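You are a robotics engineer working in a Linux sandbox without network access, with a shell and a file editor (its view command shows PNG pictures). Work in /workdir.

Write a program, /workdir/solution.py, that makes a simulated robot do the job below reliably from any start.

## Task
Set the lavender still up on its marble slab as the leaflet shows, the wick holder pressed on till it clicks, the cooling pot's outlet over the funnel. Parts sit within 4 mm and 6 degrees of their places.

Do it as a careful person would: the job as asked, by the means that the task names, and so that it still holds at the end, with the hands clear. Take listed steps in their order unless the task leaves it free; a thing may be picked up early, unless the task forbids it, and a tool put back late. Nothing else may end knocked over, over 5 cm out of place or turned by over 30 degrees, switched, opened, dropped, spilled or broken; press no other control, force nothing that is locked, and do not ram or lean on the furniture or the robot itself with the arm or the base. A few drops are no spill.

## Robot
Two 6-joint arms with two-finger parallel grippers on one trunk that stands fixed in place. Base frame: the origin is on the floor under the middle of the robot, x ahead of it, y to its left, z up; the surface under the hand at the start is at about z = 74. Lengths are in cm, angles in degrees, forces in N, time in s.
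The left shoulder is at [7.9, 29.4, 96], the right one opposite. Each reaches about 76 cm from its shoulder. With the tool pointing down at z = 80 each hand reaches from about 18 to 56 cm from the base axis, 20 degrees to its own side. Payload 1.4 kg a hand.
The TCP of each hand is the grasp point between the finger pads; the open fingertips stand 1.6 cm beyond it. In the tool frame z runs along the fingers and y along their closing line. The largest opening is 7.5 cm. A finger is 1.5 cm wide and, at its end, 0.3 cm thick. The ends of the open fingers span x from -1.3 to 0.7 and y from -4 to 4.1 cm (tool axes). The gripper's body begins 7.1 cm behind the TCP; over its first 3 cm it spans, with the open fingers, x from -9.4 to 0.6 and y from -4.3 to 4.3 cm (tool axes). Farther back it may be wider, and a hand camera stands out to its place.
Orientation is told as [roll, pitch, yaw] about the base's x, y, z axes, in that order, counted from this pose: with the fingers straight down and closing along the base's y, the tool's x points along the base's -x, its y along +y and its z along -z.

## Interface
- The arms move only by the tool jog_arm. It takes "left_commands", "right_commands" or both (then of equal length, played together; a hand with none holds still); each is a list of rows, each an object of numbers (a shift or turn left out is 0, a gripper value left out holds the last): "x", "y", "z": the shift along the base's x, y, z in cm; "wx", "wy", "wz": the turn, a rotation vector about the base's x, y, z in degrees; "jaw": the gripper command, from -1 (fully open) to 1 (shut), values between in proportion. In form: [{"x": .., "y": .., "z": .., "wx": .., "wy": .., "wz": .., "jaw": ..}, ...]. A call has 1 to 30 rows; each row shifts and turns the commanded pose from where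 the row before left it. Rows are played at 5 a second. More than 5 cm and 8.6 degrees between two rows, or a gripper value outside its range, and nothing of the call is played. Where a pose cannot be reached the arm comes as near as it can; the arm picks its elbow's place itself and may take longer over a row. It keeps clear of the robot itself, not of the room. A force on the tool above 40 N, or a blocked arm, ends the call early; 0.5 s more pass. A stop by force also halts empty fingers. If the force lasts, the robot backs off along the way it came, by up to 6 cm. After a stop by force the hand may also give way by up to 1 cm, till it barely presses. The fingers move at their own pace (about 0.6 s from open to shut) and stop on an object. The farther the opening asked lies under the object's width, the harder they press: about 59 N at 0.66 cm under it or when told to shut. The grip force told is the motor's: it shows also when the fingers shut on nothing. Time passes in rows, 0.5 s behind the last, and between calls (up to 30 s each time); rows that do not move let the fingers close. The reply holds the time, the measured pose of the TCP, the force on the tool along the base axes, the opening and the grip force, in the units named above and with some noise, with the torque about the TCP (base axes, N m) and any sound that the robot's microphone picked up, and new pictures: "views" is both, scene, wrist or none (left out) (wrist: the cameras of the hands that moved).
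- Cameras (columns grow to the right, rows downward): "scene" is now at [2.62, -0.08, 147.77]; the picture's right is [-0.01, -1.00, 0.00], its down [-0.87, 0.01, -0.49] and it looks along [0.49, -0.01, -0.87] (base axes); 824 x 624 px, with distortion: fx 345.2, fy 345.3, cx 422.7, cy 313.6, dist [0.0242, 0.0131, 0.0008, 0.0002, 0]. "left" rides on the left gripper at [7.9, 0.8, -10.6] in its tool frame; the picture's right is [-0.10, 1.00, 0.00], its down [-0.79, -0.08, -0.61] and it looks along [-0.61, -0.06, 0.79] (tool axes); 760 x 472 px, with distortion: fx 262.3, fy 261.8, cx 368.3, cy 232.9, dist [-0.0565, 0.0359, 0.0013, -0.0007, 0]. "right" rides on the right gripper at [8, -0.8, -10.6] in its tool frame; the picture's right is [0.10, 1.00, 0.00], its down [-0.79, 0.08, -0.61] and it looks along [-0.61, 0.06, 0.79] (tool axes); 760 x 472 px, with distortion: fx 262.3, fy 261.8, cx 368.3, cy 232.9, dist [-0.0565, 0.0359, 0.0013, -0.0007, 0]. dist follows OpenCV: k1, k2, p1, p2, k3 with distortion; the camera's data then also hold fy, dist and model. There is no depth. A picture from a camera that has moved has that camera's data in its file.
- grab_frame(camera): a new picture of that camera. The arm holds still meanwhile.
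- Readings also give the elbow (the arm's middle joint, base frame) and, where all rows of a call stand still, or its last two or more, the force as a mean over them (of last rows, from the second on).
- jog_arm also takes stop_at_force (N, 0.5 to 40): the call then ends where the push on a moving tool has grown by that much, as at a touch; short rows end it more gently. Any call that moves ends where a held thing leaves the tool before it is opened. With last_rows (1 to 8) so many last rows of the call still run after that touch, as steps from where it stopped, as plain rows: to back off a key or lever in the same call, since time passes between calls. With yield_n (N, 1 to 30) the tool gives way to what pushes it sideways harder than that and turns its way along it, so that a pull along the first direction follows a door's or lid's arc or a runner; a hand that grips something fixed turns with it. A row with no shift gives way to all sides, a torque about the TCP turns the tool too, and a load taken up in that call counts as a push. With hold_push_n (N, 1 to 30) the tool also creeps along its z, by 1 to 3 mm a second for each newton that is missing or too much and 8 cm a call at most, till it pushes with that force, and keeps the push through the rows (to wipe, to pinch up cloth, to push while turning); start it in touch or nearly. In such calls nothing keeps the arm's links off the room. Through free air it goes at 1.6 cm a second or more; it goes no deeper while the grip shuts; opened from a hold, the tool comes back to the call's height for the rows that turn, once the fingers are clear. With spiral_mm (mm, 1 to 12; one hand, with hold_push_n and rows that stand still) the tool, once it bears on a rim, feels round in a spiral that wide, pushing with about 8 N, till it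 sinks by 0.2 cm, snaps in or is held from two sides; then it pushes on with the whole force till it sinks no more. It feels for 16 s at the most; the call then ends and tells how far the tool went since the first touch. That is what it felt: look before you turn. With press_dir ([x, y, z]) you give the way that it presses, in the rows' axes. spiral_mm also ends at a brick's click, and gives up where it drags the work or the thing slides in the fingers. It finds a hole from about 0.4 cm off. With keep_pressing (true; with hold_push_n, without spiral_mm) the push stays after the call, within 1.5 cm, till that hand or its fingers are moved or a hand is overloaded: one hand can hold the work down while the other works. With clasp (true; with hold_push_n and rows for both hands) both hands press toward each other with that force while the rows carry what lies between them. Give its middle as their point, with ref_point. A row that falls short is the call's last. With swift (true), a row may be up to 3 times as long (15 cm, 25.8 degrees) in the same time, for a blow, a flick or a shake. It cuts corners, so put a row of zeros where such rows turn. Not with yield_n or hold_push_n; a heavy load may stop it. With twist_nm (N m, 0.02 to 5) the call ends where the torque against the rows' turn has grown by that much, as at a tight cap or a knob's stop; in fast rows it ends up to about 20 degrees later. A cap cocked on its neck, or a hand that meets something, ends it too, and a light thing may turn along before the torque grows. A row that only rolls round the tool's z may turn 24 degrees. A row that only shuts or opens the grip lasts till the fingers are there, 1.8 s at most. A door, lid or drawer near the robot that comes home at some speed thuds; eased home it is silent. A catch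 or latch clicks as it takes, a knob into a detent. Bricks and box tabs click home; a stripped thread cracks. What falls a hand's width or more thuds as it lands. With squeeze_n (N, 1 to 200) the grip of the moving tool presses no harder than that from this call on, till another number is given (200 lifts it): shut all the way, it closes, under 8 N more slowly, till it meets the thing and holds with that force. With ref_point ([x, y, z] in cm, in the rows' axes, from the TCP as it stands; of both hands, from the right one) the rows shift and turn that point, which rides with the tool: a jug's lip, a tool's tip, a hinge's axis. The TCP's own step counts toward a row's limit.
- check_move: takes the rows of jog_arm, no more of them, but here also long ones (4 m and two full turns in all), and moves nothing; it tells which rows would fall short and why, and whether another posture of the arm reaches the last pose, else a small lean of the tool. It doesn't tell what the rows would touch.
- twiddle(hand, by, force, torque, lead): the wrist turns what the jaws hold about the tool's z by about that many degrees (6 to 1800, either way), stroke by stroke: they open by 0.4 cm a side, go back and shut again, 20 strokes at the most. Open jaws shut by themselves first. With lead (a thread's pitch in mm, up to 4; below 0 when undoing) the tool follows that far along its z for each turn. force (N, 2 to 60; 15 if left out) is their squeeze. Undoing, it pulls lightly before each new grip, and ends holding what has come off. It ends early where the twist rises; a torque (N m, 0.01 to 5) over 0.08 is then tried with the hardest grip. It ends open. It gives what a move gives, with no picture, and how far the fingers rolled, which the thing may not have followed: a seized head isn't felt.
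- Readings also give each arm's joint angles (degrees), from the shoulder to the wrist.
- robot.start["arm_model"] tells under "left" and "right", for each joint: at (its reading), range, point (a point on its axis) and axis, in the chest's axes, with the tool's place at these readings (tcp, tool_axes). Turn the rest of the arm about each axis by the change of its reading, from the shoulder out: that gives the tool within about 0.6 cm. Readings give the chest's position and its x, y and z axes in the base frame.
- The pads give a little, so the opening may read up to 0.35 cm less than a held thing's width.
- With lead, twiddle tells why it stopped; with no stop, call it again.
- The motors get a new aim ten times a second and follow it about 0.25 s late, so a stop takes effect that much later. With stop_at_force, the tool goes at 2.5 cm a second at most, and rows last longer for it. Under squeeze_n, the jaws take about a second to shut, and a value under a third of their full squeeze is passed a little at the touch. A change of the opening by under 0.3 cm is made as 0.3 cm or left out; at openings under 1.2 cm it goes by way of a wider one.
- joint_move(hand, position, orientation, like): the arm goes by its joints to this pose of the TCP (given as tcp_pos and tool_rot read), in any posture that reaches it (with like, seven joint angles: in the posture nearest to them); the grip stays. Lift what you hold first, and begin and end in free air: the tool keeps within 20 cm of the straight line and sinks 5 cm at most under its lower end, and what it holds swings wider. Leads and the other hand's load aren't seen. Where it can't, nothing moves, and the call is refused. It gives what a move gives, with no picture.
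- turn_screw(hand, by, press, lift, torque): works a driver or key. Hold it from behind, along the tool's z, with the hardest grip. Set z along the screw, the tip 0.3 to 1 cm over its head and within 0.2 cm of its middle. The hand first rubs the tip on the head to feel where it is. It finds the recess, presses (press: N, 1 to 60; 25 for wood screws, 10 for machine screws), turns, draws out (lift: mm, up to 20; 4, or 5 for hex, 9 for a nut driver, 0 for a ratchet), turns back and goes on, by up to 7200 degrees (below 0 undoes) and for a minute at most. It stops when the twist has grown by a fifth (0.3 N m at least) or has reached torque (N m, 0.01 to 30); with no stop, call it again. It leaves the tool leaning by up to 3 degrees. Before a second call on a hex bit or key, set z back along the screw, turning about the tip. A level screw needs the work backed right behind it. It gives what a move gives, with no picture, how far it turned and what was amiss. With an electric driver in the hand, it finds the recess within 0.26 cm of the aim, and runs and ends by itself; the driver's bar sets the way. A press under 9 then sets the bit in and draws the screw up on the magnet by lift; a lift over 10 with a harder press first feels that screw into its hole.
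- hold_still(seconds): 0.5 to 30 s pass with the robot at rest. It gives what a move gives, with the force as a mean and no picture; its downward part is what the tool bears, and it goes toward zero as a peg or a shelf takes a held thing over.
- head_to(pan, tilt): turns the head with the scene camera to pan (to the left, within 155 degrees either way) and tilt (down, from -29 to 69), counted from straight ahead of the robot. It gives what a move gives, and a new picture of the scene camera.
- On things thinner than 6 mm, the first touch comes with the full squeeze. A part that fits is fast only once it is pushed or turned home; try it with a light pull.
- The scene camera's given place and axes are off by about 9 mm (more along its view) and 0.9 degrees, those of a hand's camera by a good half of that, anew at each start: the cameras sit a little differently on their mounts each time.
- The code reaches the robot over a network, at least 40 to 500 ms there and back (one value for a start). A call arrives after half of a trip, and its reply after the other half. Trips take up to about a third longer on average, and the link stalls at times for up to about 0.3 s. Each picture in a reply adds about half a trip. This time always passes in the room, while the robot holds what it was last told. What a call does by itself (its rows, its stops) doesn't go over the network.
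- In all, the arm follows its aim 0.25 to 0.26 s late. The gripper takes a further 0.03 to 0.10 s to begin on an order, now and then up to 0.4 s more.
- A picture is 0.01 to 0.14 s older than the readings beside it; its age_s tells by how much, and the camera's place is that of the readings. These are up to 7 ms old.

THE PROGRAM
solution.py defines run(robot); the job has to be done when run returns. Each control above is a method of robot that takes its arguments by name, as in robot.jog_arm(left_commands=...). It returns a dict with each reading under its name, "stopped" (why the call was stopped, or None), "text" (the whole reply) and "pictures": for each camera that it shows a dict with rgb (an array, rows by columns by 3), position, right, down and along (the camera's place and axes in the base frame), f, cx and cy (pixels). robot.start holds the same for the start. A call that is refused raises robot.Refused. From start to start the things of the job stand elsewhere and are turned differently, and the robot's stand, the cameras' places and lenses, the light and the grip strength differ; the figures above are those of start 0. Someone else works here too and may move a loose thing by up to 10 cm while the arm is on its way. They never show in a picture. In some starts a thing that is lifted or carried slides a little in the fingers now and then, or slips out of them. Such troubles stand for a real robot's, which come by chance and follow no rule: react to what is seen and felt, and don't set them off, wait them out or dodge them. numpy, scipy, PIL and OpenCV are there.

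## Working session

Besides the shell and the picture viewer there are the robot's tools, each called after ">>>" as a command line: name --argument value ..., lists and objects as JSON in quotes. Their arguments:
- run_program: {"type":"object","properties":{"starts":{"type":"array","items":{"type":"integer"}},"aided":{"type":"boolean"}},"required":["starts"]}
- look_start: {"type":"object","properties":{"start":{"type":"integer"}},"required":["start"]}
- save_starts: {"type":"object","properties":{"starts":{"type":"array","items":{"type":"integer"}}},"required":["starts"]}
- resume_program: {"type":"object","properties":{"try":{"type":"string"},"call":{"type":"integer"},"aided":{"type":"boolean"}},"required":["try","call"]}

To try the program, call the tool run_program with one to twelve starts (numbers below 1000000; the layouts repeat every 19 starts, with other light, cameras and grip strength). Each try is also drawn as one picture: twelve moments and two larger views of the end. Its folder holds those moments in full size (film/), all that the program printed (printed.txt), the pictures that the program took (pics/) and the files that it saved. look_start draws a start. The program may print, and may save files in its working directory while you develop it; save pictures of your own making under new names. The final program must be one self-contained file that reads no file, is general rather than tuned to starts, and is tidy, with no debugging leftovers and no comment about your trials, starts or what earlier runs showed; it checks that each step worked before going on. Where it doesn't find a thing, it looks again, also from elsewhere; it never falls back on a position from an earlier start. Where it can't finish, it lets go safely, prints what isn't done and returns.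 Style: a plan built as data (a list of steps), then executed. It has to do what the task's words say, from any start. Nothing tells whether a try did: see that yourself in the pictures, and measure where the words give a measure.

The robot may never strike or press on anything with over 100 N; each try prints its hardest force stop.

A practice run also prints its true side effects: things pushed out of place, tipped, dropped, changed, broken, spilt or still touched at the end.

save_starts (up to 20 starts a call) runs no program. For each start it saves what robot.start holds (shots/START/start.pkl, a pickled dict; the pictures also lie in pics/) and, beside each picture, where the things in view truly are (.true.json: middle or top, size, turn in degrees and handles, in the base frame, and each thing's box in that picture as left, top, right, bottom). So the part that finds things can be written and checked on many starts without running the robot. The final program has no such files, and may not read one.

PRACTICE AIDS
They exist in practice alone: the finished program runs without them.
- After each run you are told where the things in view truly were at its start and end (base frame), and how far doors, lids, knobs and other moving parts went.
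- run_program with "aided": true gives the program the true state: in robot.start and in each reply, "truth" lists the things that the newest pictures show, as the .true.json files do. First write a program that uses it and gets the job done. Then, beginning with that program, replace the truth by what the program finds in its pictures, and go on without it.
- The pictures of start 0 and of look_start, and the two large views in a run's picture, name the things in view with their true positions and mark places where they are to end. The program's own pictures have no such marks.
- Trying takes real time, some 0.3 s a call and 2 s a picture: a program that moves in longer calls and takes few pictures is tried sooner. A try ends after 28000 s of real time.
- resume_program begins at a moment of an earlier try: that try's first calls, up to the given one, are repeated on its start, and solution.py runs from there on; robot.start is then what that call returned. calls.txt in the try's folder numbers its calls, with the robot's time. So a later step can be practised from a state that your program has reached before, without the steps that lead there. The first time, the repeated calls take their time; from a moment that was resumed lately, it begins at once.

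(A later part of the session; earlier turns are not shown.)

```bash
cd /workdir/dev; cat src/72_grips.py src/80_job.py
```

```text
EASY = 3.2


@dataclass
class Transfer:
    """One way to take a part to a seat: the hand, its grip, and the tool's pose in the part's frame."""
    cost: float
    step: Step
    hand: str = ""
    grip: Grip = None
    tool: np.ndarray = None

    @property
    def rise(self):
        """How far the hand goes straight up from the part to be clear of it."""
        return max(KIT[self.step.part].height - self.grip.tips + 2.2, 4.5)

    @property
    def lifts(self):
        """The heights above the seat at which the arm has to have room."""
        return 0, 1.5, max(self.step.approach, self.rise)


def seat(scene, step):
    """The pose that a part has when it sits in its seat."""
    if not step.onto:
        return standing(step.seat, step.turn)
    at = apply(scene.frame(step.onto), np.array(step.seat))[0]
    if step.also:
        span = (apply(scene.frame(step.also), KIT[step.also].height * UP)[0] - at) * LEVEL
        return standing(at + (span - unit(span) * KIT[step.part].feet[1, 0]) / 2, heading(span))
    base = scene.frame("pipe rest" if step.onto == "pipe rest" else "slab")
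    return standing(at, heading(base[:3, 0]) + step.turn)


@cache
def strangeness(part, hand, grip):
    """A cost for each tool pose of a grip: for its lean, and if its camera would miss the part's tip."""
    cost = ((180 - lean(grip.tools)) / 50) ** 2 + 2.0 * grip.meagre
    for index in np.ndindex(cost.shape) if part.tip else ():
        eye, tip = grip.tools[index] @ MOUNTS[hand], np.array([part.tip], float)
        right, down, along = local(eye, tip)[0]
        in_view = abs(right) < 1.2 * along and -0.78 * along < down < 0.33 * along
        cost[index] += 1.5 * (not in_view or part.shapes[0].hides(tip, eye[:3, 3])[0])
    return cost


def best_transfer(scene, step, start):
    """The least awkward way to take a part from a pose to its seat in one go."""
    part, goal, others = KIT[step.part], seat(scene, step), scene.placed(step.part)
    turns, ways = range(0, len(AZIMUTHS), max(part.period // 5, 1)), []
    for hand, grip in product(SIDES, part.grips):
        way = Transfer(np.inf, step, hand, grip)
        taking = Room(scene, hand, others + [(part, start)], grip.opening)
        cost = taking.awkwardness(start @ grip.tools, (0, 1.5, way.rise), care=0.3)
        if np.isfinite(cost).any():
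            giving = Room(scene, hand, others + [(part, goal)], grip.opening).awkwardness(goal @ grip.tools, way.lifts)
            cost += np.min([np.roll(giving, k, axis=1) for k in turns], axis=0) + strangeness(part, hand, grip)
            cost += step.delicate * ((180 - lean(grip.tools)) / 25) ** 2
        ways.append(replace(way, cost=cost.min(), tool=grip.tools.reshape(-1, 4, 4)[cost.argmin()]))
    return min(ways, key=lambda way: way.cost)


def stopovers(scene, name, random):
    """Places where a part can be put down to be gripped anew."""
    if name == "pipe":
        stops = [replace(PIPE_AT_REST, turn=turn) for turn in PIPE_TURNS]
    else:
        stops = [Step(name, "", (x, y, TABLE), 0.3, turn=turn)
                 for x, y, turn in random.uniform((33, -35, 0), (58, 35, 360), (200, 3))]
    for stop in stops:
        skin = apply(seat(scene, stop), KIT[name].skin)
        if all(other.distance(local(frame, skin)).min() > 2.5 for other, frame in scene.placed(name, stop.onto)):
            yield stop


def next_transfer(scene, step, random):
    """Straight to the seat where that is easy, else to the best stopover on the way."""
    start = scene.frame(step.part)
    best = best_transfer(scene, step, start)
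    lowest = best.cost
    for stop in islice(stopovers(scene, step.part, random), 10):
        if lowest < EASY:
            break
        leg = best_transfer(scene, stop, start)
        if leg.cost + 0.7 < lowest:
            cost = max(leg.cost, best_transfer(scene, step, seat(scene, stop)).cost) + 0.7
            if cost < lowest:
                best, lowest = leg, cost
    if np.isinf(lowest):
        raise Trouble(f"no arm can take the {step.part} to its place")
    return best


class Landing:
    """The way of a held part down into a seat, at the yaw that suits the arm best as the part now hangs."""

    def __init__(self, arm, transfer):
        self.arm, self.scene, self.transfer, self.step = arm, arm.scene, transfer, transfer.step
        self.name, self.part = self.step.part, KIT[self.step.part]
        turns = standing((0, 0, 0), np.arange(0, 360.0, self.part.period or 5))
        tools = seat(self.scene, self.step) @ turns @ np.linalg.inv(self.scene.frames[self.name])
        room = Room(self.scene, arm.hand, self.scene.placed(self.name), transfer.grip.opening)
        costs = room.awkwardness(tools, transfer.lifts, care=0.3)
        self.cost, self.turn, self.aside = costs.min(), turns[costs.argmin()], np.zeros(3)

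    @property
    def goal(self):
        goal = seat(self.scene, self.step) @ self.turn
        if self.step.plumb:
            off = (apply(self.scene.frame("slab"), np.array(self.step.plumb))[0] - goal[:3, 3]) * LEVEL
            goal = pose(unit(off) * min(norm(off), 0.1)) @ goal
        return pose(self.aside) @ goal

    @property
    def height(self):
        """How far the part's highest foot is above its seat."""
        return (apply(self.scene.frame(self.name), self.part.feet) - apply(self.goal, self.part.feet))[:, 2].max()

    @property
    def foot(self):
        """The middle of the part's feet in the tool frame."""
        return apply(self.scene.frames[self.name], self.part.feet).mean(0)

    def tool(self, lift):
        return raised(self.goal, lift) @ np.linalg.inv(self.scene.frames[self.name])

    def trim(self, tool, upright, tolerance, tries):
        weights = np.r_[1, 1, upright, np.array([3, 3, 3 if self.part.period else 0.5]) + np.ptp(self.part.feet[:, 0]) / 3]
        self.arm.trim(tool, self.foot, weights, tolerance, tries)

    def poise(self, aside):
        """Holds the part just over the rim, so that the shoulder alone, the steadiest joint, takes it in.

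        It aims a little short, because the soft wrist lets a part that meets something slide outward.
        """
        arm = self.arm
        slopes = arm.linkage.jacobian(arm.joints, apply(arm.tool, self.foot)[0])[:3]
        yielding = slopes @ (slopes[2] / STIFFNESS)
        self.aside = aside - 0.06 * unit(yielding) * LEVEL
        entering = arm.posture(self.tool(self.step.depth - 0.2))
        entering[1] += 0.5 / slopes[2, 1]
        self.trim(self.scene.tool(arm.hand, entering), 0.45, 0.11, 4)

    def sink(self):
        """Lowers the part, past the rim in short steps that can't force it, till it is home or stuck."""
        stuck = 0
        for _ in range(12):
            height = self.height
            if height < 0.2 or stuck == 2:
                break
            if height < max(self.step.depth - 0.55, 0.62):
                self.arm.glide(self.tool(max(height - 2.2, 0)), stride=0.5)
            else:
                stride = 0.5 if self.step.delicate else 0.5 + 0.3 * stuck
                self.trim(self.tool(height - stride), 1, 0, 1)
            stuck = stuck + 1 if self.height > height - 0.12 else 0


# ------------------------------------------------------------------------------------ the job

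# Tool poses from which the left hand surveys its side of the table: x, y, z, azimuth, pitch.
VANTAGES = [(38, 26, 101, -20, 10), (49, 40, 97, 35, 30), (43, 6, 99, -55, 35), (33, 22, 95, 25, -10)]
# The spaces that the arms keep out of as long as the slab or the leaflet has not been seen.
UNSEEN = {"slab": Part("table", [Block("table", (26, -60, TABLE), (90, 60, TABLE + 13))]),
          "leaflet": Part("table", [Block("table", (60, -45, TABLE), (90, 45, TABLE + 30))])}
# How far from the middle of its seat a part is lowered, try after try.
SEEKING = 0.22 * np.array([(0, 0, 0), (0, 0, 0), (-1, 0, 0), (1, 0, 0), (0, 1, 0), (0, -1, 0)])
SHOVED = spreads((1.0, 1.0, 0), 0)
SETTLED = spreads(0.3, (5, 5, 2))
UPSET = spreads((0.7, 0.7, 0.25), (5, 5, 0))
PATIENCE = 8


class Job:
    """Works through the plan with both arms, one at a time."""

    def __init__(self, robot):
        self.robot, self.scene, self.random = robot, Scene(), np.random.default_rng(0)
        self.arms = {hand: Arm(robot, self.scene, hand) for hand in SIDES}
        self.done, self.doubtful, self.fallen, self.transfer = [], set(), {}, None

    # Moving about.

    def held(self, arm):
        return next((name for name in self.scene.things if self.scene.carriers[name] == arm.hand), None)

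    def room(self, arm, opening):
        held = self.held(arm)
        load = apply(self.scene.frames[held], KIT[held].skin) if held else np.zeros((0, 3))
        things = self.scene.placed(held) + [(UNSEEN[name], np.eye(4)) for name in self.scene.missing if name in UNSEEN]
        return Room(self.scene, arm.hand, things, opening, load, self.arms[OTHER[arm.hand]].joints)

    def go(self, arm, posture, opening=None, look=False):
        """Takes an arm, with what it holds, to a posture along a free route."""
        if not self.held(arm):
            arm.catch_up()
        route = self.room(arm, max(arm.opening, opening or 0)).route(arm.joints, posture, self.random)
        arm.travel(*route, opening=opening, look=look)

    def park(self, arm):
        if abs(arm.joints - PARKED[arm.hand]).max() > 4:
            self.go(arm, PARKED[arm.hand])

    # Looking.

    def is_gone(self, name, found):
        """Whether a thing that ought to be in plain view is not there."""
        return found.outline.share > 0.6 and found.quality < 0.15 and self.scene.presence(name, found) < 0.2

    def lose(self, name, touched=False):
        """Forgets where a part is. One that was touched may have fallen, and then been taken for standing or lying."""
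        if name in self.fallen:
            self.fallen[name] = -0.5 if lean(self.scene.frame(name)) > 20 else 0.25
        elif touched:
            self.fallen[name] = -0.15
        for each in ("pipe", "pipe rest") if name in ("pipe", "pipe rest") else (name,):
            if each == name or not (self.scene.carriers[each] or each in self.built):
                self.scene.lose(each)

    @property
    def built(self):
        return {name for step in self.done for name in (step.part, step.onto)}

    def study(self, arm, name, mishap=None):
        """Learns from the picture that came with the arm's last move; returns the named part's fit."""
        camera = arm.hand + " camera"
        fits = self.scene.see(self.scene.view(camera, arm.reply["pictures"][arm.hand]), camera, name, mishap)
        for other in fits.keys() - self.built - {name}:
            if self.is_gone(other, fits[other]):
                self.lose(other)
        return fits.get(name)

    def sight(self, arm, name, mishap=None, touched=False):
        """Studies the last picture, which has to show the named part unless that is hidden."""
        found = self.study(arm, name, mishap)
        if found and found.quality < 0.2:
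            self.lose(name, touched)
            raise Trouble(f"the {name} is not where it should be")

    def watch(self, arm, tilt=2.5):
        """Studies the last picture for how the held part lies in the fingers."""
        name, step = self.held(arm), self.transfer.step
        if not self.grips(arm):
            raise Trouble(f"the {name} has slipped out")
        self.scene.doubt(name, self.scene.slip(name, 0.1, 0.035, 0.5, 0.3))
        self.study(arm, name, self.scene.slip(name, 0.5, (0.2, 0.1, 0.2), 9, tilt))
        if step.onto in self.scene.missing:
            raise Trouble(f"the {step.onto} has been moved")

    def search(self, camera, picture):
        """Looks all over a picture for the missing parts."""
        scene, view = self.scene, self.scene.view(camera, picture)
        if scene.missing:
            known = {name: scene.frame(name) for name in scene.things}
            for name, frame in survey(view, scene.missing, known, self.fallen).items():
                scene.add(name, frame)
        return scene.see(view, camera)

    def search_from_head(self):
        for arm in self.arms.values():
            self.park(arm)
        picture = self.robot.head_to(pan=0, tilt=57)["pictures"]["scene"]
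        if "head" not in self.scene.frames:
            self.scene.put("head", View(picture).eye, spreads((0.7, 0.7, 0.9), 0.7))
        return self.search("head", picture)

    def tour(self, arm):
        """Takes a hand to each of its free vantages, and yields the pictures that it takes there."""
        side = SIDES[arm.hand]
        self.park(self.arms[OTHER[arm.hand]])
        for x, y, z, azimuth, pitch in VANTAGES:
            with suppress(Trouble):
                posture = arm.posture(pose((x, y * side, z), aim(float(azimuth * side), float(pitch))))
                if self.room(arm, WIDEST).gaps(posture[None])[1].min() > TRAVEL_GAP:
                    self.go(arm, posture, WIDEST, look=True)
                    yield arm.reply["pictures"][arm.hand]

    def find(self, needed):
        """Looks for the missing parts with the head, and then for the needed ones with the hands."""
        def lacking():
            return needed & {*self.scene.missing, *(name for name, plain in self.scene.unsure.items() if plain < 0.12)}

        if set(self.scene.missing) - {"leaflet"}:
            self.search_from_head()
        self.fallen = dict.fromkeys(needed.intersection(self.scene.missing), -0.15) | self.fallen
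        for arm in self.arms.values():
            pictures = self.tour(arm)
            while lacking() and (picture := next(pictures, None)):
                self.search(arm.hand + " camera", picture)
        for name in needed.intersection(self.scene.missing):
            raise Trouble(f"the {name} is nowhere to be seen")

    def get_to_know(self):
        """Finds the parts, and the errors of each arm from how the table looks to its camera."""
        for arm in self.arms.values():
            self.scene.see_fingers(arm.hand, self.robot.start["pictures"][arm.hand])
        self.search_from_head()
        for arm in self.arms.values():
            for picture in self.tour(arm):
                self.scene.see_fingers(arm.hand, picture)
                self.search(arm.hand + " camera", picture)

    # Taking and giving.

    def grips(self, arm):
        return arm.opening > self.transfer.grip.width / 2.5

    def pick(self, arm):
        """Lines the open hand up with the part by sight, grips it and lifts it."""
        transfer, scene = self.transfer, self.scene
        name, grip = transfer.step.part, transfer.grip
        part, planned = KIT[name], scene.frame(name)

        def tool(lift):
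            return raised(scene.frame(name) @ transfer.tool, lift)

        self.park(self.arms[OTHER[arm.hand]])
        self.go(arm, arm.posture(tool(transfer.rise)), grip.opening, look=True)
        scene.doubt(name, SHOVED)
        self.sight(arm, name)
        cramped = np.isinf(self.room(arm, grip.opening).awkwardness(tool(0)[None], (0, 1.5, transfer.rise), care=0.1))
        if cramped.any() or norm(apply(scene.frame(name), part.skin) - apply(planned, part.skin)).max() > 1.2:
            raise Trouble(f"the {name} stands elsewhere than it seemed")
        arm.glide(tool(transfer.rise - 1), tool(0.7), look=True)
        self.sight(arm, name, SHOVED)
        arm.glide(tool(0), stride=0.5)
        arm.trim(tool(0), PAD, np.array([1, 1.2, 0.8, 3, 3, 3]), 0.17, tries=3)
        arm.set_opening(0, squeeze_n=grip.squeeze)
        if not (self.grips(arm) and -0.5 < arm.opening - grip.width < 0.35):
            self.lose(name, touched=True)
            raise Trouble(f"the fingers did not close on the {name} as they should")
        scene.hand_over(name, arm.hand)
        scene.unsure.pop(name, None)
        self.fallen.pop(name, None)
        self.doubtful.discard(name)
        scene.doubt(name, scene.slip(name, 0, (0.1, 0.2, 0.1), 0.8, 0.8))
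        arm.bear(part.weight, apply(scene.frames[name], part.middle)[0], doubt=0.25)
        arm.glide(raised(arm.tool, 1.2), raised(arm.tool, transfer.rise), look=True)
        self.watch(arm, tilt=6)

    def carry(self, arm):
        """Takes the held part to above its seat; if it has shifted in the fingers on the way, plans anew."""
        step = self.transfer.step
        for _ in range(3):
            landing = Landing(arm, self.transfer)
            if np.isinf(landing.cost):
                raise Trouble(f"the {step.part} hangs so that it can't be put in its place")
            planned = landing.tool(0)
            self.go(arm, arm.posture(landing.tool(step.approach)), look=True)
            self.watch(arm)
            if norm(motion_between(planned, landing.tool(0)) * (1, 1, 1, 15, 15, 15)) < 1.3:
                break
        return landing

    def lower(self, arm, landing, aside):
        """Lines the held part up just above its seat and lowers it; tells whether it went in."""
        step = landing.step
        arm.glide(landing.tool(step.approach - 0.7), landing.tool(step.depth + 0.6), look=True)
        arm.bear(arm.load, arm.load_point)
        self.watch(arm)
        landing.poise(aside)
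        landing.sink()
        arm.look()
        self.watch(arm)
        return self.press(arm, landing) if step.clicks else landing.height < np.clip(0.45 * step.depth, 0.3, 0.6)

    def press(self, arm, landing):
        """Presses the held part down, ever harder, till it clicks; then takes the push back."""
        resting, home, load = arm.joints, raised(arm.tool, -landing.height), arm.load
        with suppress(Trouble):
            for force in (8, 13, 17, 21, 25, 29, 33, 37):
                if not arm.clicked:
                    arm.push(resting, force, self.scene.frames[landing.name][:3, 3])
        arm.bear(load)
        arm.follow(np.array([arm.posture(home) if arm.clicked else resting] * 2))
        return arm.clicked

    def place(self, arm):
        """Puts the held part into its seat, lets it go and looks at it.

        Where it doesn't go in, what it is to stand on may sit askew; then that step is done over.
        """
        landing = self.carry(arm)
        onto = landing.step.onto
        below = next((step for step in self.done if step.part == onto), None)
        for aside in SEEKING:
            if self.lower(arm, landing, aside):
                self.release(arm)
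                return self.sight(arm, landing.name, SETTLED, touched=True)
            arm.glide(raised(arm.tool, landing.step.approach - 0.7 - landing.height), look=True)
            found = self.study(arm, onto, UPSET) if below else None
            if found and self.is_gone(onto, found):
                self.lose(onto, touched=True)
            if below and not self.is_done(below):
                break
        if below:
            self.done.remove(below)
            self.doubtful.add(onto)
        raise Trouble(f"the {landing.name} does not go into its seat")

    def release(self, arm):
        """Lets the held part rest in its seat, opens and draws the hand up."""
        scene, step = self.scene, self.transfer.step
        scene.hand_over(step.part, None)
        scene.doubt(step.part, spreads((0.1, 0.1, 0.15), (2, 2, 0.5 * bool(KIT[step.part].period))))
        goal = seat(scene, step)
        yaw, play = heading((goal if step.also else scene.frame(step.part))[:3, 0]), 0.15 if step.onto else 5
        scene.tie(step.part, step.onto, standing(goal[:3, 3], yaw),
                  spreads((play, play, 0.05), (0.5, 0.5, 0.7 if step.also else 10)))
        if arm.load > 0.5:
            arm.push(arm.joints, 0, arm.load_point)
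        arm.bear(0)
        arm.set_opening(self.transfer.grip.opening)
        arm.glide(raised(arm.tool, self.transfer.rise), look=True)

    # Mishaps.

    def withdraw(self, arm):
        """Opens an empty hand, or one that can't help letting go, and lifts it as far as it easily goes."""
        if self.held(arm):
            self.lose(self.held(arm), touched=True)
        arm.bear(0)
        arm.set_opening(max(arm.opening, self.transfer.grip.opening))
        lifts = [raised(arm.tool, lift) for lift in (11, 8, 5, 3, 1.5)]
        for tool in islice((tool for tool in lifts if joint_room(self.scene.posture(arm.hand, tool)) > 2), 1):
            arm.glide(tool)

    def set_down(self, arm):
        """Puts the held part on a free place, from where it can be gripped anew."""
        stops = islice(stopovers(self.scene, self.held(arm), self.random), 30)
        landings = [Landing(arm, replace(self.transfer, step=stop)) for stop in stops]
        if not landings:
            raise Trouble(f"there is no room for the {self.held(arm)}")
        self.transfer = min(landings, key=lambda landing: landing.cost).transfer
        arm.glide(raised(arm.tool, 1.5))
        self.place(arm)

    def recover(self):
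        """Leaves the working hand empty and in free air."""
        arm = self.arms[self.transfer.hand]
        if not (self.held(arm) and self.grips(arm)):
            self.withdraw(arm)
        elif self.transfer.step.clicks and arm.clicked:
            self.release(arm)
        else:
            self.set_down(arm)
        self.transfer = None

    def leave(self):
        """Puts down what is still held, if need be just where it is, and takes the hands away."""
        with suppress(Trouble):
            if self.transfer:
                self.recover()
        for arm in self.arms.values():
            with suppress(Trouble):
                if self.held(arm):
                    gap = apply(self.scene.frame(self.held(arm)), KIT[self.held(arm)].skin)[:, 2].min() - TABLE
                    with suppress(Trouble):
                        arm.jog([{"z": -gap / 20}] * 20, stop_at_force=15)
                    arm.catch_up()
                    self.withdraw(arm)
                self.park(arm)

    # The plan.

    def is_done(self, step):
        """Whether a part has clicked home or, for the others, sits upright in the middle of its seat."""
        if step.clicks:
            return any(arm.clicked for arm in self.arms.values())
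        if {step.part, step.onto} - set(self.scene.things) or self.scene.carriers[step.part] or step.part in self.doubtful:
            return False
        frame, goal, part = self.scene.frame(step.part), seat(self.scene, step), KIT[step.part]
        turn = wrapped(heading(frame[:3, 0]) - heading(goal[:3, 0]), part.period or 1)
        off = apply(frame, part.feet) - apply(goal, part.feet)
        return norm(off[:, :2]).max() < 0.38 and abs(off[:, 2]).max() < 0.35 and max(lean(frame), abs(turn)) < 4.5

    def attempt(self, step):
        """Takes the part of a step to its seat or a stopover, from wherever it is by now."""
        if self.transfer:
            self.recover()
        if not self.is_done(step):
            self.find({step.part, step.onto})
            self.transfer = next_transfer(self.scene, step, self.random)
            self.pick(self.arms[self.transfer.hand])
            self.place(self.arms[self.transfer.hand])
            self.transfer = None
        if self.is_done(step):
            self.done.append(step)
            for arm in self.arms.values():
                arm.clicked = False

    def carry_out(self, plan):
        """Does the steps in their order, and goes on to the next only when one is seen to be done."""
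        attempts = Counter()
        while len(self.done) < len(plan):
            step = next(step for step in plan if step not in self.done)
            attempts[step] += 1
            if attempts[step] > PATIENCE:
                raise Trouble(f"the {step.part} does not get to its place")
            try:
                self.attempt(step)
            except Trouble as trouble:
                print(f"Trouble with the {step.part}: {trouble}.")

    def inspect(self):
        """Takes a last look at the whole still, and strikes off the steps whose parts are gone."""
        fits = self.search_from_head()
        self.done = [step for step in self.done if not (step.part in fits and self.is_gone(step.part, fits[step.part]))]


def run(robot):
    job = Job(robot)
    try:
        job.get_to_know()
        job.carry_out(PLAN)
        job.inspect()
    except (Trouble, robot.Refused, np.linalg.LinAlgError) as trouble:
        print(f"Stopped: {trouble}.")
        job.leave()
    undone = [f"{step.part} onto {step.onto}" for step in PLAN if step not in job.done]
    print("Not done: " + ", ".join(undone) + "." if undone else "The still is set up.")
```

```bash
cd /workdir/dev; cat src/40_sight.py src/42_fit.py
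```

```text
# ----------------------------------------------------------------------------------- pictures

DIRECTIONS = 8
CLEAR_EDGE = 0.035
REACH = 60
MARGINS = ((0, 0), (REACH, REACH), (REACH, REACH))
PAINTS = ["table", "white", "grey", "black", "blue", "purple", "wood", "copper", "brass", "walnut"]


class View:
    """One picture, with its lens and the pose of its camera (x right, y down, z along)."""

    def __init__(self, picture):
        self.rgb, self.dist = picture["rgb"], np.array(picture["dist"], float)
        self.focal = np.array([picture["f"], picture["fy"]])
        self.centre = np.array([picture["cx"], picture["cy"]])
        axes = np.array([picture["right"], picture["down"], picture["along"]]).T
        self.eye = pose(picture["position"], Rotation.from_matrix(axes).as_matrix())
        self.tones = cv2.GaussianBlur(np.sqrt(self.rgb.astype(np.float32) / 255 + 0.02), (0, 0), 0.7)
        self.free = np.pad(np.ones(np.subtract(self.rgb.shape[:2], 6), np.uint8), 3)

    def pixels(self, points):
        seen = local(self.eye, points)
        x, y = np.moveaxis(seen[..., :2] / np.maximum(seen[..., 2:], 0.5), -1, 0)
        k1, k2, p1, p2, _ = self.dist
        r = np.minimum(x * x + y * y, 6)
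        gain = 1 + k1 * r + k2 * r * r + 2 * p1 * y + 2 * p2 * x
        return np.stack([x * gain + p2 * r, y * gain + p1 * r], -1) * self.focal + self.centre

    def rays(self, pixels):
        plane = (np.reshape(pixels, (-1, 1, 2)) - self.centre) / self.focal
        plane = cv2.undistortPointsIter(plane, np.eye(3), self.dist, None, None, (3, 30, 1e-8))[:, 0]
        return unit(np.c_[plane, np.ones(len(plane))]) @ self.eye[:3, :3].T

    def meeting(self, pixels, height):
        """Where the rays through pixels meet a level plane."""
        rays = self.rays(pixels)
        return self.eye[:3, 3] + rays * ((height - self.eye[2, 3]) / np.minimum(rays[:, 2], -1e-3))[:, None]

    def sample(self, image, pixels):
        if not len(pixels):
            return np.zeros(pixels.shape[:-1] + image.shape[2:])
        values = cv2.remap(image, pixels.reshape(len(pixels), -1, 2).astype(np.float32), None, cv2.INTER_LINEAR)
        return values.reshape(pixels.shape[:-1] + image.shape[2:])

    def shows(self, points):
        inside = self.sample(self.free, self.pixels(points)) > 0
        return inside & (local(self.eye, points)[:, 2] > 3)

    def mask_fingers(self, tool, opening):
        outline = np.vstack([FINGER, (0.6, 3.4, -6.3), (0.6, 3.4, -8), (-4.8, 0, -8)]) + [0, opening / 2, 0]
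        covered = np.zeros_like(self.free)
        for side in (1, -1):
            cv2.fillPoly(covered, [np.round(self.pixels(apply(tool, outline * [1, side, 1]))).astype(np.int32)], 1)
        covered[335:] = 1
        self.free[cv2.dilate(covered, np.ones((9, 9), np.uint8)) > 0] = 0

    def mask_spheres(self, centres, radii):
        depths = local(self.eye, centres)[:, 2]
        ahead = depths > np.maximum(0.4 * norm(centres - self.eye[:3, 3]), 5)
        for pixel, radius in zip(self.pixels(centres[ahead]), ((1.2 * radii + 2) * self.focal[0] / depths)[ahead]):
            cv2.circle(self.free, tuple(int(p) for p in pixel), int(radius), 0, -1)

    def peaks(self, pixels, normals, reach):
        """Offsets and strengths of the edges that cross the lines along the normals."""
        steps = np.arange(-2 * reach - 3, 2 * reach + 4) / 2
        lines = pixels[:, None] + steps[:, None] * normals[:, None]
        beside = 1.2 * normals[:, None, ::-1] * [1, -1]
        tones = sum(self.sample(self.tones, lines + k * beside) for k in (-1, 0, 1)) / 3
        slope = norm(tones[:, 2:] - tones[:, :-2])
        left, middle, right = slope[:, :-2], slope[:, 1:-1], slope[:, 2:]
        peak = (middle > left) & (middle >= right) & (self.sample(self.free, lines[:, 2:-2]) > 0)
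        return steps[2:-2] + peak * (left - right) / np.minimum(left - 2 * middle + right, -1e-9) / 4, middle * peak

    @cached_property
    def ridges(self):
        """For each of several directions, where edges run across it, less the clutter about."""
        dx, dy = (cv2.Sobel(self.tones, -1, *order, scale=0.25) for order in ((1, 0), (0, 1)))
        xx, xy, yy = (cv2.transform(a * b, np.ones((1, 3))) for a, b in ((dx, dx), (dx, dy), (dy, dy)))
        layers = []
        for angle in np.arange(DIRECTIONS) * np.pi / DIRECTIONS:
            cos, sin = float(np.cos(angle)), float(np.sin(angle))
            across = np.maximum(cos * cos * xx + 2 * cos * sin * xy + sin * sin * yy, 0)
            ridge = np.minimum(np.sqrt(across) * (across / (xx + yy + 1e-6)) ** 2 / 0.07, 1) * self.free
            layers.append(cv2.GaussianBlur(ridge, (0, 0), 0.9) - 0.7 * cv2.blur(ridge, (13, 13)))
        return np.pad(layers, MARGINS)

    @cached_property
    def paints(self):
        """For each paint, how much each pixel looks like it, judged against the table top."""
        logs = np.log(cv2.GaussianBlur(self.rgb.astype(np.float32), (0, 0), 0.7) + 8)
        spots = np.array(list(product(range(28, 75, 2), range(-46, 47, 2), [TABLE])))
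        spots = spots[self.shows(spots)]
        samples = self.sample(logs, self.pixels(spots)) if len(spots) else logs[::20, ::20].reshape(-1, 3)
        warmth = samples[:, 0] - samples[:, 2]
        red, green, blue = cv2.split(logs - np.median(samples[warmth <= np.percentile(warmth, 70)], axis=0))
        warm, leaf, light = red - blue, green - (red + blue) / 2, (red + green + blue) / 3
        metal, yellow = ramp(warm, 0.5, 1.1), leaf / np.maximum(warm, 0.5)
        pale = ramp(warm, 0.06, 0.22) * ramp(warm, 0.7, 0.5)
        looks = {"table": ramp(abs(warm), 0.25, 0.12) * ramp(abs(leaf), 0.12, 0.06) * ramp(light, -0.9, -0.6),
                 "white": pale * ramp(light, -0.25, 0.15),
                 "grey": pale * ramp(light, -0.7, -0.4) * ramp(light, 0.55, 0.3),
                 "black": ramp(light, -0.6, -1.0) * ramp(abs(warm), 0.7, 0.45),
                 "blue": ramp(warm, -0.3, -0.65),
                 "purple": ramp(leaf, -0.12, -0.3) * ramp(warm, 0.6, 0.3),
                 "wood": ramp(warm, 0.42, 0.6) * ramp(warm, 1.3, 1.0) * ramp(light, -0.6, -0.2),
                 "copper": metal * ramp(yellow, 0.28, 0.17),
                 "brass": metal * ramp(yellow, 0.1, 0.2),
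                 "walnut": metal * ramp(abs(yellow - 0.13), 0.16, 0.07) * ramp(light, -0.2, -0.5)}
        return np.pad([looks[paint] * self.free for paint in PAINTS], MARGINS)

    def paint(self, name):
        return self.paints[PAINTS.index(name), REACH:-REACH, REACH:-REACH]


def first(row):
    return row[0]


def ramp(values, zero, one):
    return np.clip((values - zero) / (one - zero), 0, 1)


def slide(stack, layers, pixels, weights, reach):
    """The weighted sum of a stack's layers at pixels, for every shift of them up to reach."""
    windows = sliding_window_view(stack, (2 * reach + 1,) * 2, axis=(1, 2))
    last = np.subtract(windows.shape[2:0:-1], 1)
    columns, rows = np.clip(np.round(pixels).astype(int) + REACH - reach, 0, last).T
    return np.tensordot(weights.astype(np.float32), windows[layers, rows, columns], 1)


def summits(score, count):
    """The shifts at the highest local peaks of a score, with their heights."""
    rows, columns = np.nonzero(score == cv2.dilate(score, np.ones((3, 3), np.uint8)))
    best = np.argsort(-score[rows, columns])[:count]
    return np.c_[columns, rows][best] - len(score) // 2, score[rows, columns][best]


def paint_score(view, part, frame, reach, others=()):
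    """How well the colours inside and around a part's outline suit it, for every shift."""
    eye, corners = view.eye[:3, 3], view.pixels(apply(frame, part.skin))
    low, size = corners.min(0), np.ptp(corners, axis=0)
    step = np.sqrt(size.prod()) / 20 + 0.1
    grid = np.stack(np.meshgrid(*[np.arange(a - 4 * step, a + b + 4 * step, step) for a, b in zip(low, size)]), -1)
    pixels = grid.reshape(-1, 2)
    rays, distance = view.rays(pixels), norm(apply(frame, part.middle)[0] - eye)
    usable = view.sample(view.free, pixels) > 0
    for other, place in others:
        usable &= ~other.hides(local(place, eye + rays * distance), local(place, eye))
    paints = np.full(len(pixels), "", object)
    for shape in part.shapes:
        place = frame @ shape.frame
        paints[shape.hides(local(place, eye + rays * (distance + part.radius)), local(place, eye))] = shape.paint
    covered = (paints != "").astype(np.uint8).reshape(grid.shape[:2])
    around = usable & (cv2.dilate(covered, np.ones((7, 7), np.uint8)) > cv2.dilate(covered, None)).ravel()
    paints[around] = part.paint
    inside = usable & np.isin(paints, PAINTS) & ~around
    weights = (inside / max(inside.sum(), 1) - around / max(around.sum(), 1))[inside | around]
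    layers = np.array([PAINTS.index(paint) for paint in paints[inside | around]], int)
    return slide(view.paints, layers, pixels[inside | around], weights, reach)


class Outline:
    """The edges of a part that a view ought to show."""

    def __init__(self, view, part, frame, others=()):
        self.eye = local(frame, view.eye[:3, 3])
        self.gap = np.clip(4 * norm(self.eye - part.middle) / view.focal[0], part.radius / 25, 0.8)
        rows = part.edges(self.eye, self.gap)
        points = apply(frame, rows[:, :3])
        keep = view.shows(points)
        for other, place in others:
            sight = unit(view.eye[:3, 3] - points)
            near = keep & (norm(np.cross(apply(place, other.middle) - points, sight)) < other.radius)
            if near.any():
                keep[near] = ~other.hides(local(place, points[near]), local(place, view.eye[:3, 3]))
        self.view, self.rows, self.weights = view, rows[keep], rows[keep, 6]
        self.share = self.weights.sum() / (rows[:, 6].sum() + 1e-9)
        self.enough = self.weights.sum() > (8 if self.share > 0.3 else 30)

    def middle(self, frame):
        return apply(frame, np.average(self.rows[:, :3], 0, self.weights))[0]

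    def drawn(self, frame):
        """Pixels, their normals, and how far the body's motions move them along these."""
        points = apply(frame, self.rows[:, :3])
        pixels = self.view.pixels(points)
        slopes = (self.view.pixels(points[:, None] + 1e-3 * np.eye(3)) - pixels[:, None]) * 1e3
        along = unit(np.einsum("na,nab->nb", self.rows[:, 3:6] @ frame[:3, :3].T, slopes))
        normals = along[:, ::-1] * [1, -1]
        pull = np.einsum("nab,nb->na", slopes, normals)
        return pixels, normals, np.c_[pull, np.cross(points - frame[:3, 3], pull)]

    def overlap(self, frame, reach):
        """How well the outline lies on the picture's edges, for every shift up to reach."""
        pixels, normals, _ = self.drawn(frame)
        layers = np.round(heading(normals) / 180 * DIRECTIONS).astype(int) % DIRECTIONS
        return slide(self.view.ridges, layers, pixels, self.weights / self.weights.sum(), reach)


def nearest_edges(offsets, strengths, expected, width):
    merit = np.minimum(strengths, 2 * CLEAR_EDGE) * np.exp(-0.5 * ((offsets - expected[:, None]) / width) ** 2)
    best = np.arange(len(merit)), merit.argmax(1)
    return offsets[best], np.minimum(strengths[best] / CLEAR_EDGE, 1) ** 2


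def settle(outline, frame, expected, stiffness, widths):
    """Pulls an outline onto the edges near it, against springs toward the expected pose."""
    for width in widths:
        pixels, normals, jacobian = outline.drawn(frame)
        offsets, strengths = outline.view.peaks(pixels, normals, int(2 * width + 2))
        step, strain = np.zeros(6), motion_between(expected, frame)
        for _ in range(4):
            found, clear = nearest_edges(offsets, strengths, jacobian @ step, width)
            trust = outline.weights * clear / (1 + ((found - jacobian @ step) / (0.6 * width)) ** 2) ** 2
            information = (jacobian.T * trust) @ jacobian / width ** 2
            pull = (jacobian.T * trust) @ found / width ** 2
            step = np.linalg.solve(information + stiffness, pull - stiffness @ strain)
        frame = nudged(frame, step)
    return frame, information, trust.sum() / outline.weights.sum()



@dataclass
class Fit:
    """A pose that suits a picture, with what the picture alone says about it."""
    frame: np.ndarray
    information: np.ndarray
    pull: np.ndarray
    quality: float
    surprise: float
    outline: Outline

    @property
    def merit(self):
        return self.quality - 0.006 * self.surprise

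    def evidence(self, expected):
        """Information matrix and vector about the expected pose, capped for the shapes' flaws."""
        view, middle = self.outline.view, self.outline.middle(self.frame)
        sight = middle - view.eye[:3, 3]
        pixels = self.outline.drawn(self.frame)[0]
        flaw = (0.3 / (norm(pixels.std(0)) + 1) + 0.002) * max(0.5 / self.quality, 1) ** 2
        floor = block_diag(np.eye(3) * (0.2 * norm(sight) / view.focal[0] + 0.01) ** 2
                           + np.outer(sight, sight) * flaw ** 2, np.eye(3) * (1.5 * flaw) ** 2)
        lever = carried(self.frame[:3, 3] - middle)
        cap = np.linalg.inv(np.eye(6) + self.information @ lever @ floor @ lever.T)
        return cap @ self.information, cap @ (self.information @ motion_between(expected, self.frame) + self.pull)


def guesses(outline, part, expected, spread, others):
    """Poses within the spread at which an outline roughly meets the picture, and by how many pixels."""
    view, middle = outline.view, outline.middle(expected)
    jacobian = outline.drawn(expected)[2]
    metric = (jacobian.T * outline.weights) @ jacobian / outline.weights.sum()
    blur = np.sqrt(np.trace(metric @ spread))
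    if blur < 1.2:
        return [expected], blur
    shifting = (view.pixels(middle + 1e-3 * np.eye(3)) - view.pixels(middle)).T * 1e3 @ carried(middle - expected[:3, 3])[:3]
    shift_spread = shifting @ spread @ shifting.T + 0.3 * np.eye(2)
    gain = spread @ shifting.T @ np.linalg.inv(shift_spread)
    root = np.linalg.cholesky(spread - gain @ shifting @ spread + 1e-10 * np.eye(6))
    sizes, modes = np.linalg.eigh(root.T @ metric @ root)
    count = int(min(np.sqrt(sizes[-1]), 6))
    reach = int(min(3.5 * np.sqrt(shift_spread.diagonal().max()) + 2, REACH))
    shifts = np.stack(np.meshgrid(*[np.arange(-reach, reach + 1)] * 2), -1)
    base = -0.006 * np.sum(shifts @ np.linalg.inv(shift_spread) * shifts, axis=-1)
    if blur > 2.5 and part.paint:
        base += 0.6 * paint_score(view, part, expected, reach, others)
    found = []
    for amount in np.arange(-count, count + 1) * 2.5 / max(count, 1):
        frame = nudged(expected, amount * root @ modes[:, -1])
        score = (outline.overlap(frame, reach) + base - 0.006 * amount ** 2).astype(np.float32)
        found += [(height, nudged(frame, gain @ shift)) for shift, height in zip(*summits(score, 2))]
    found.sort(key=first, reverse=True)
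    return [frame for height, frame in found[:4] if height > found[0][0] - 0.12], np.sqrt(sizes[:-1].sum() + 1)


def fit(view, part, expected, spread, others=()):
    """The best fit of a part to a view, or None where too little of it would show."""
    outline = Outline(view, part, expected, others)
    if not outline.enough:
        return None
    spread = spread + np.diag(np.repeat([0.02, 0.002], 3) ** 2)
    stiffness, fits = np.linalg.inv(spread), []
    starts, blur = guesses(outline, part, expected, spread, others)
    for frame in starts:
        if blur > 1.2:
            frame = settle(outline, frame, expected, stiffness, [w for w in (8, 5, 3, 2) if w < 1 + blur])[0]
        again = outline if frame is expected else Outline(view, part, frame, others)
        if again.enough:
            frame, information, quality = settle(again, frame, expected, stiffness, (1.5, 1, 1))
            strain = motion_between(expected, frame)
            fits.append(Fit(frame, information, stiffness @ strain, quality, strain @ stiffness @ strain, again))
    return max(fits, key=lambda each: each.merit, default=None)


class Fingers:
    """The outline of the open fingers, which shows how a camera sits on its hand."""
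    paint, middle, radius = None, np.zeros(3), 5.0

    @staticmethod
    def edges(eye, gap):
        rows = []
        for side, (start, end) in product((1, -1), zip(FINGER, FINGER[1:])):
            count = max(3, int(norm(end - start) / gap))
            points = start + (np.arange(count)[:, None] + 0.5) / count * (end - start) + (0, WIDEST / 2, 0)
            rows.append(np.c_[points, np.tile(np.r_[unit(end - start), 1], (count, 1))] * (1, side, 1, 1, side, 1, 1))
        return np.vstack(rows)
```

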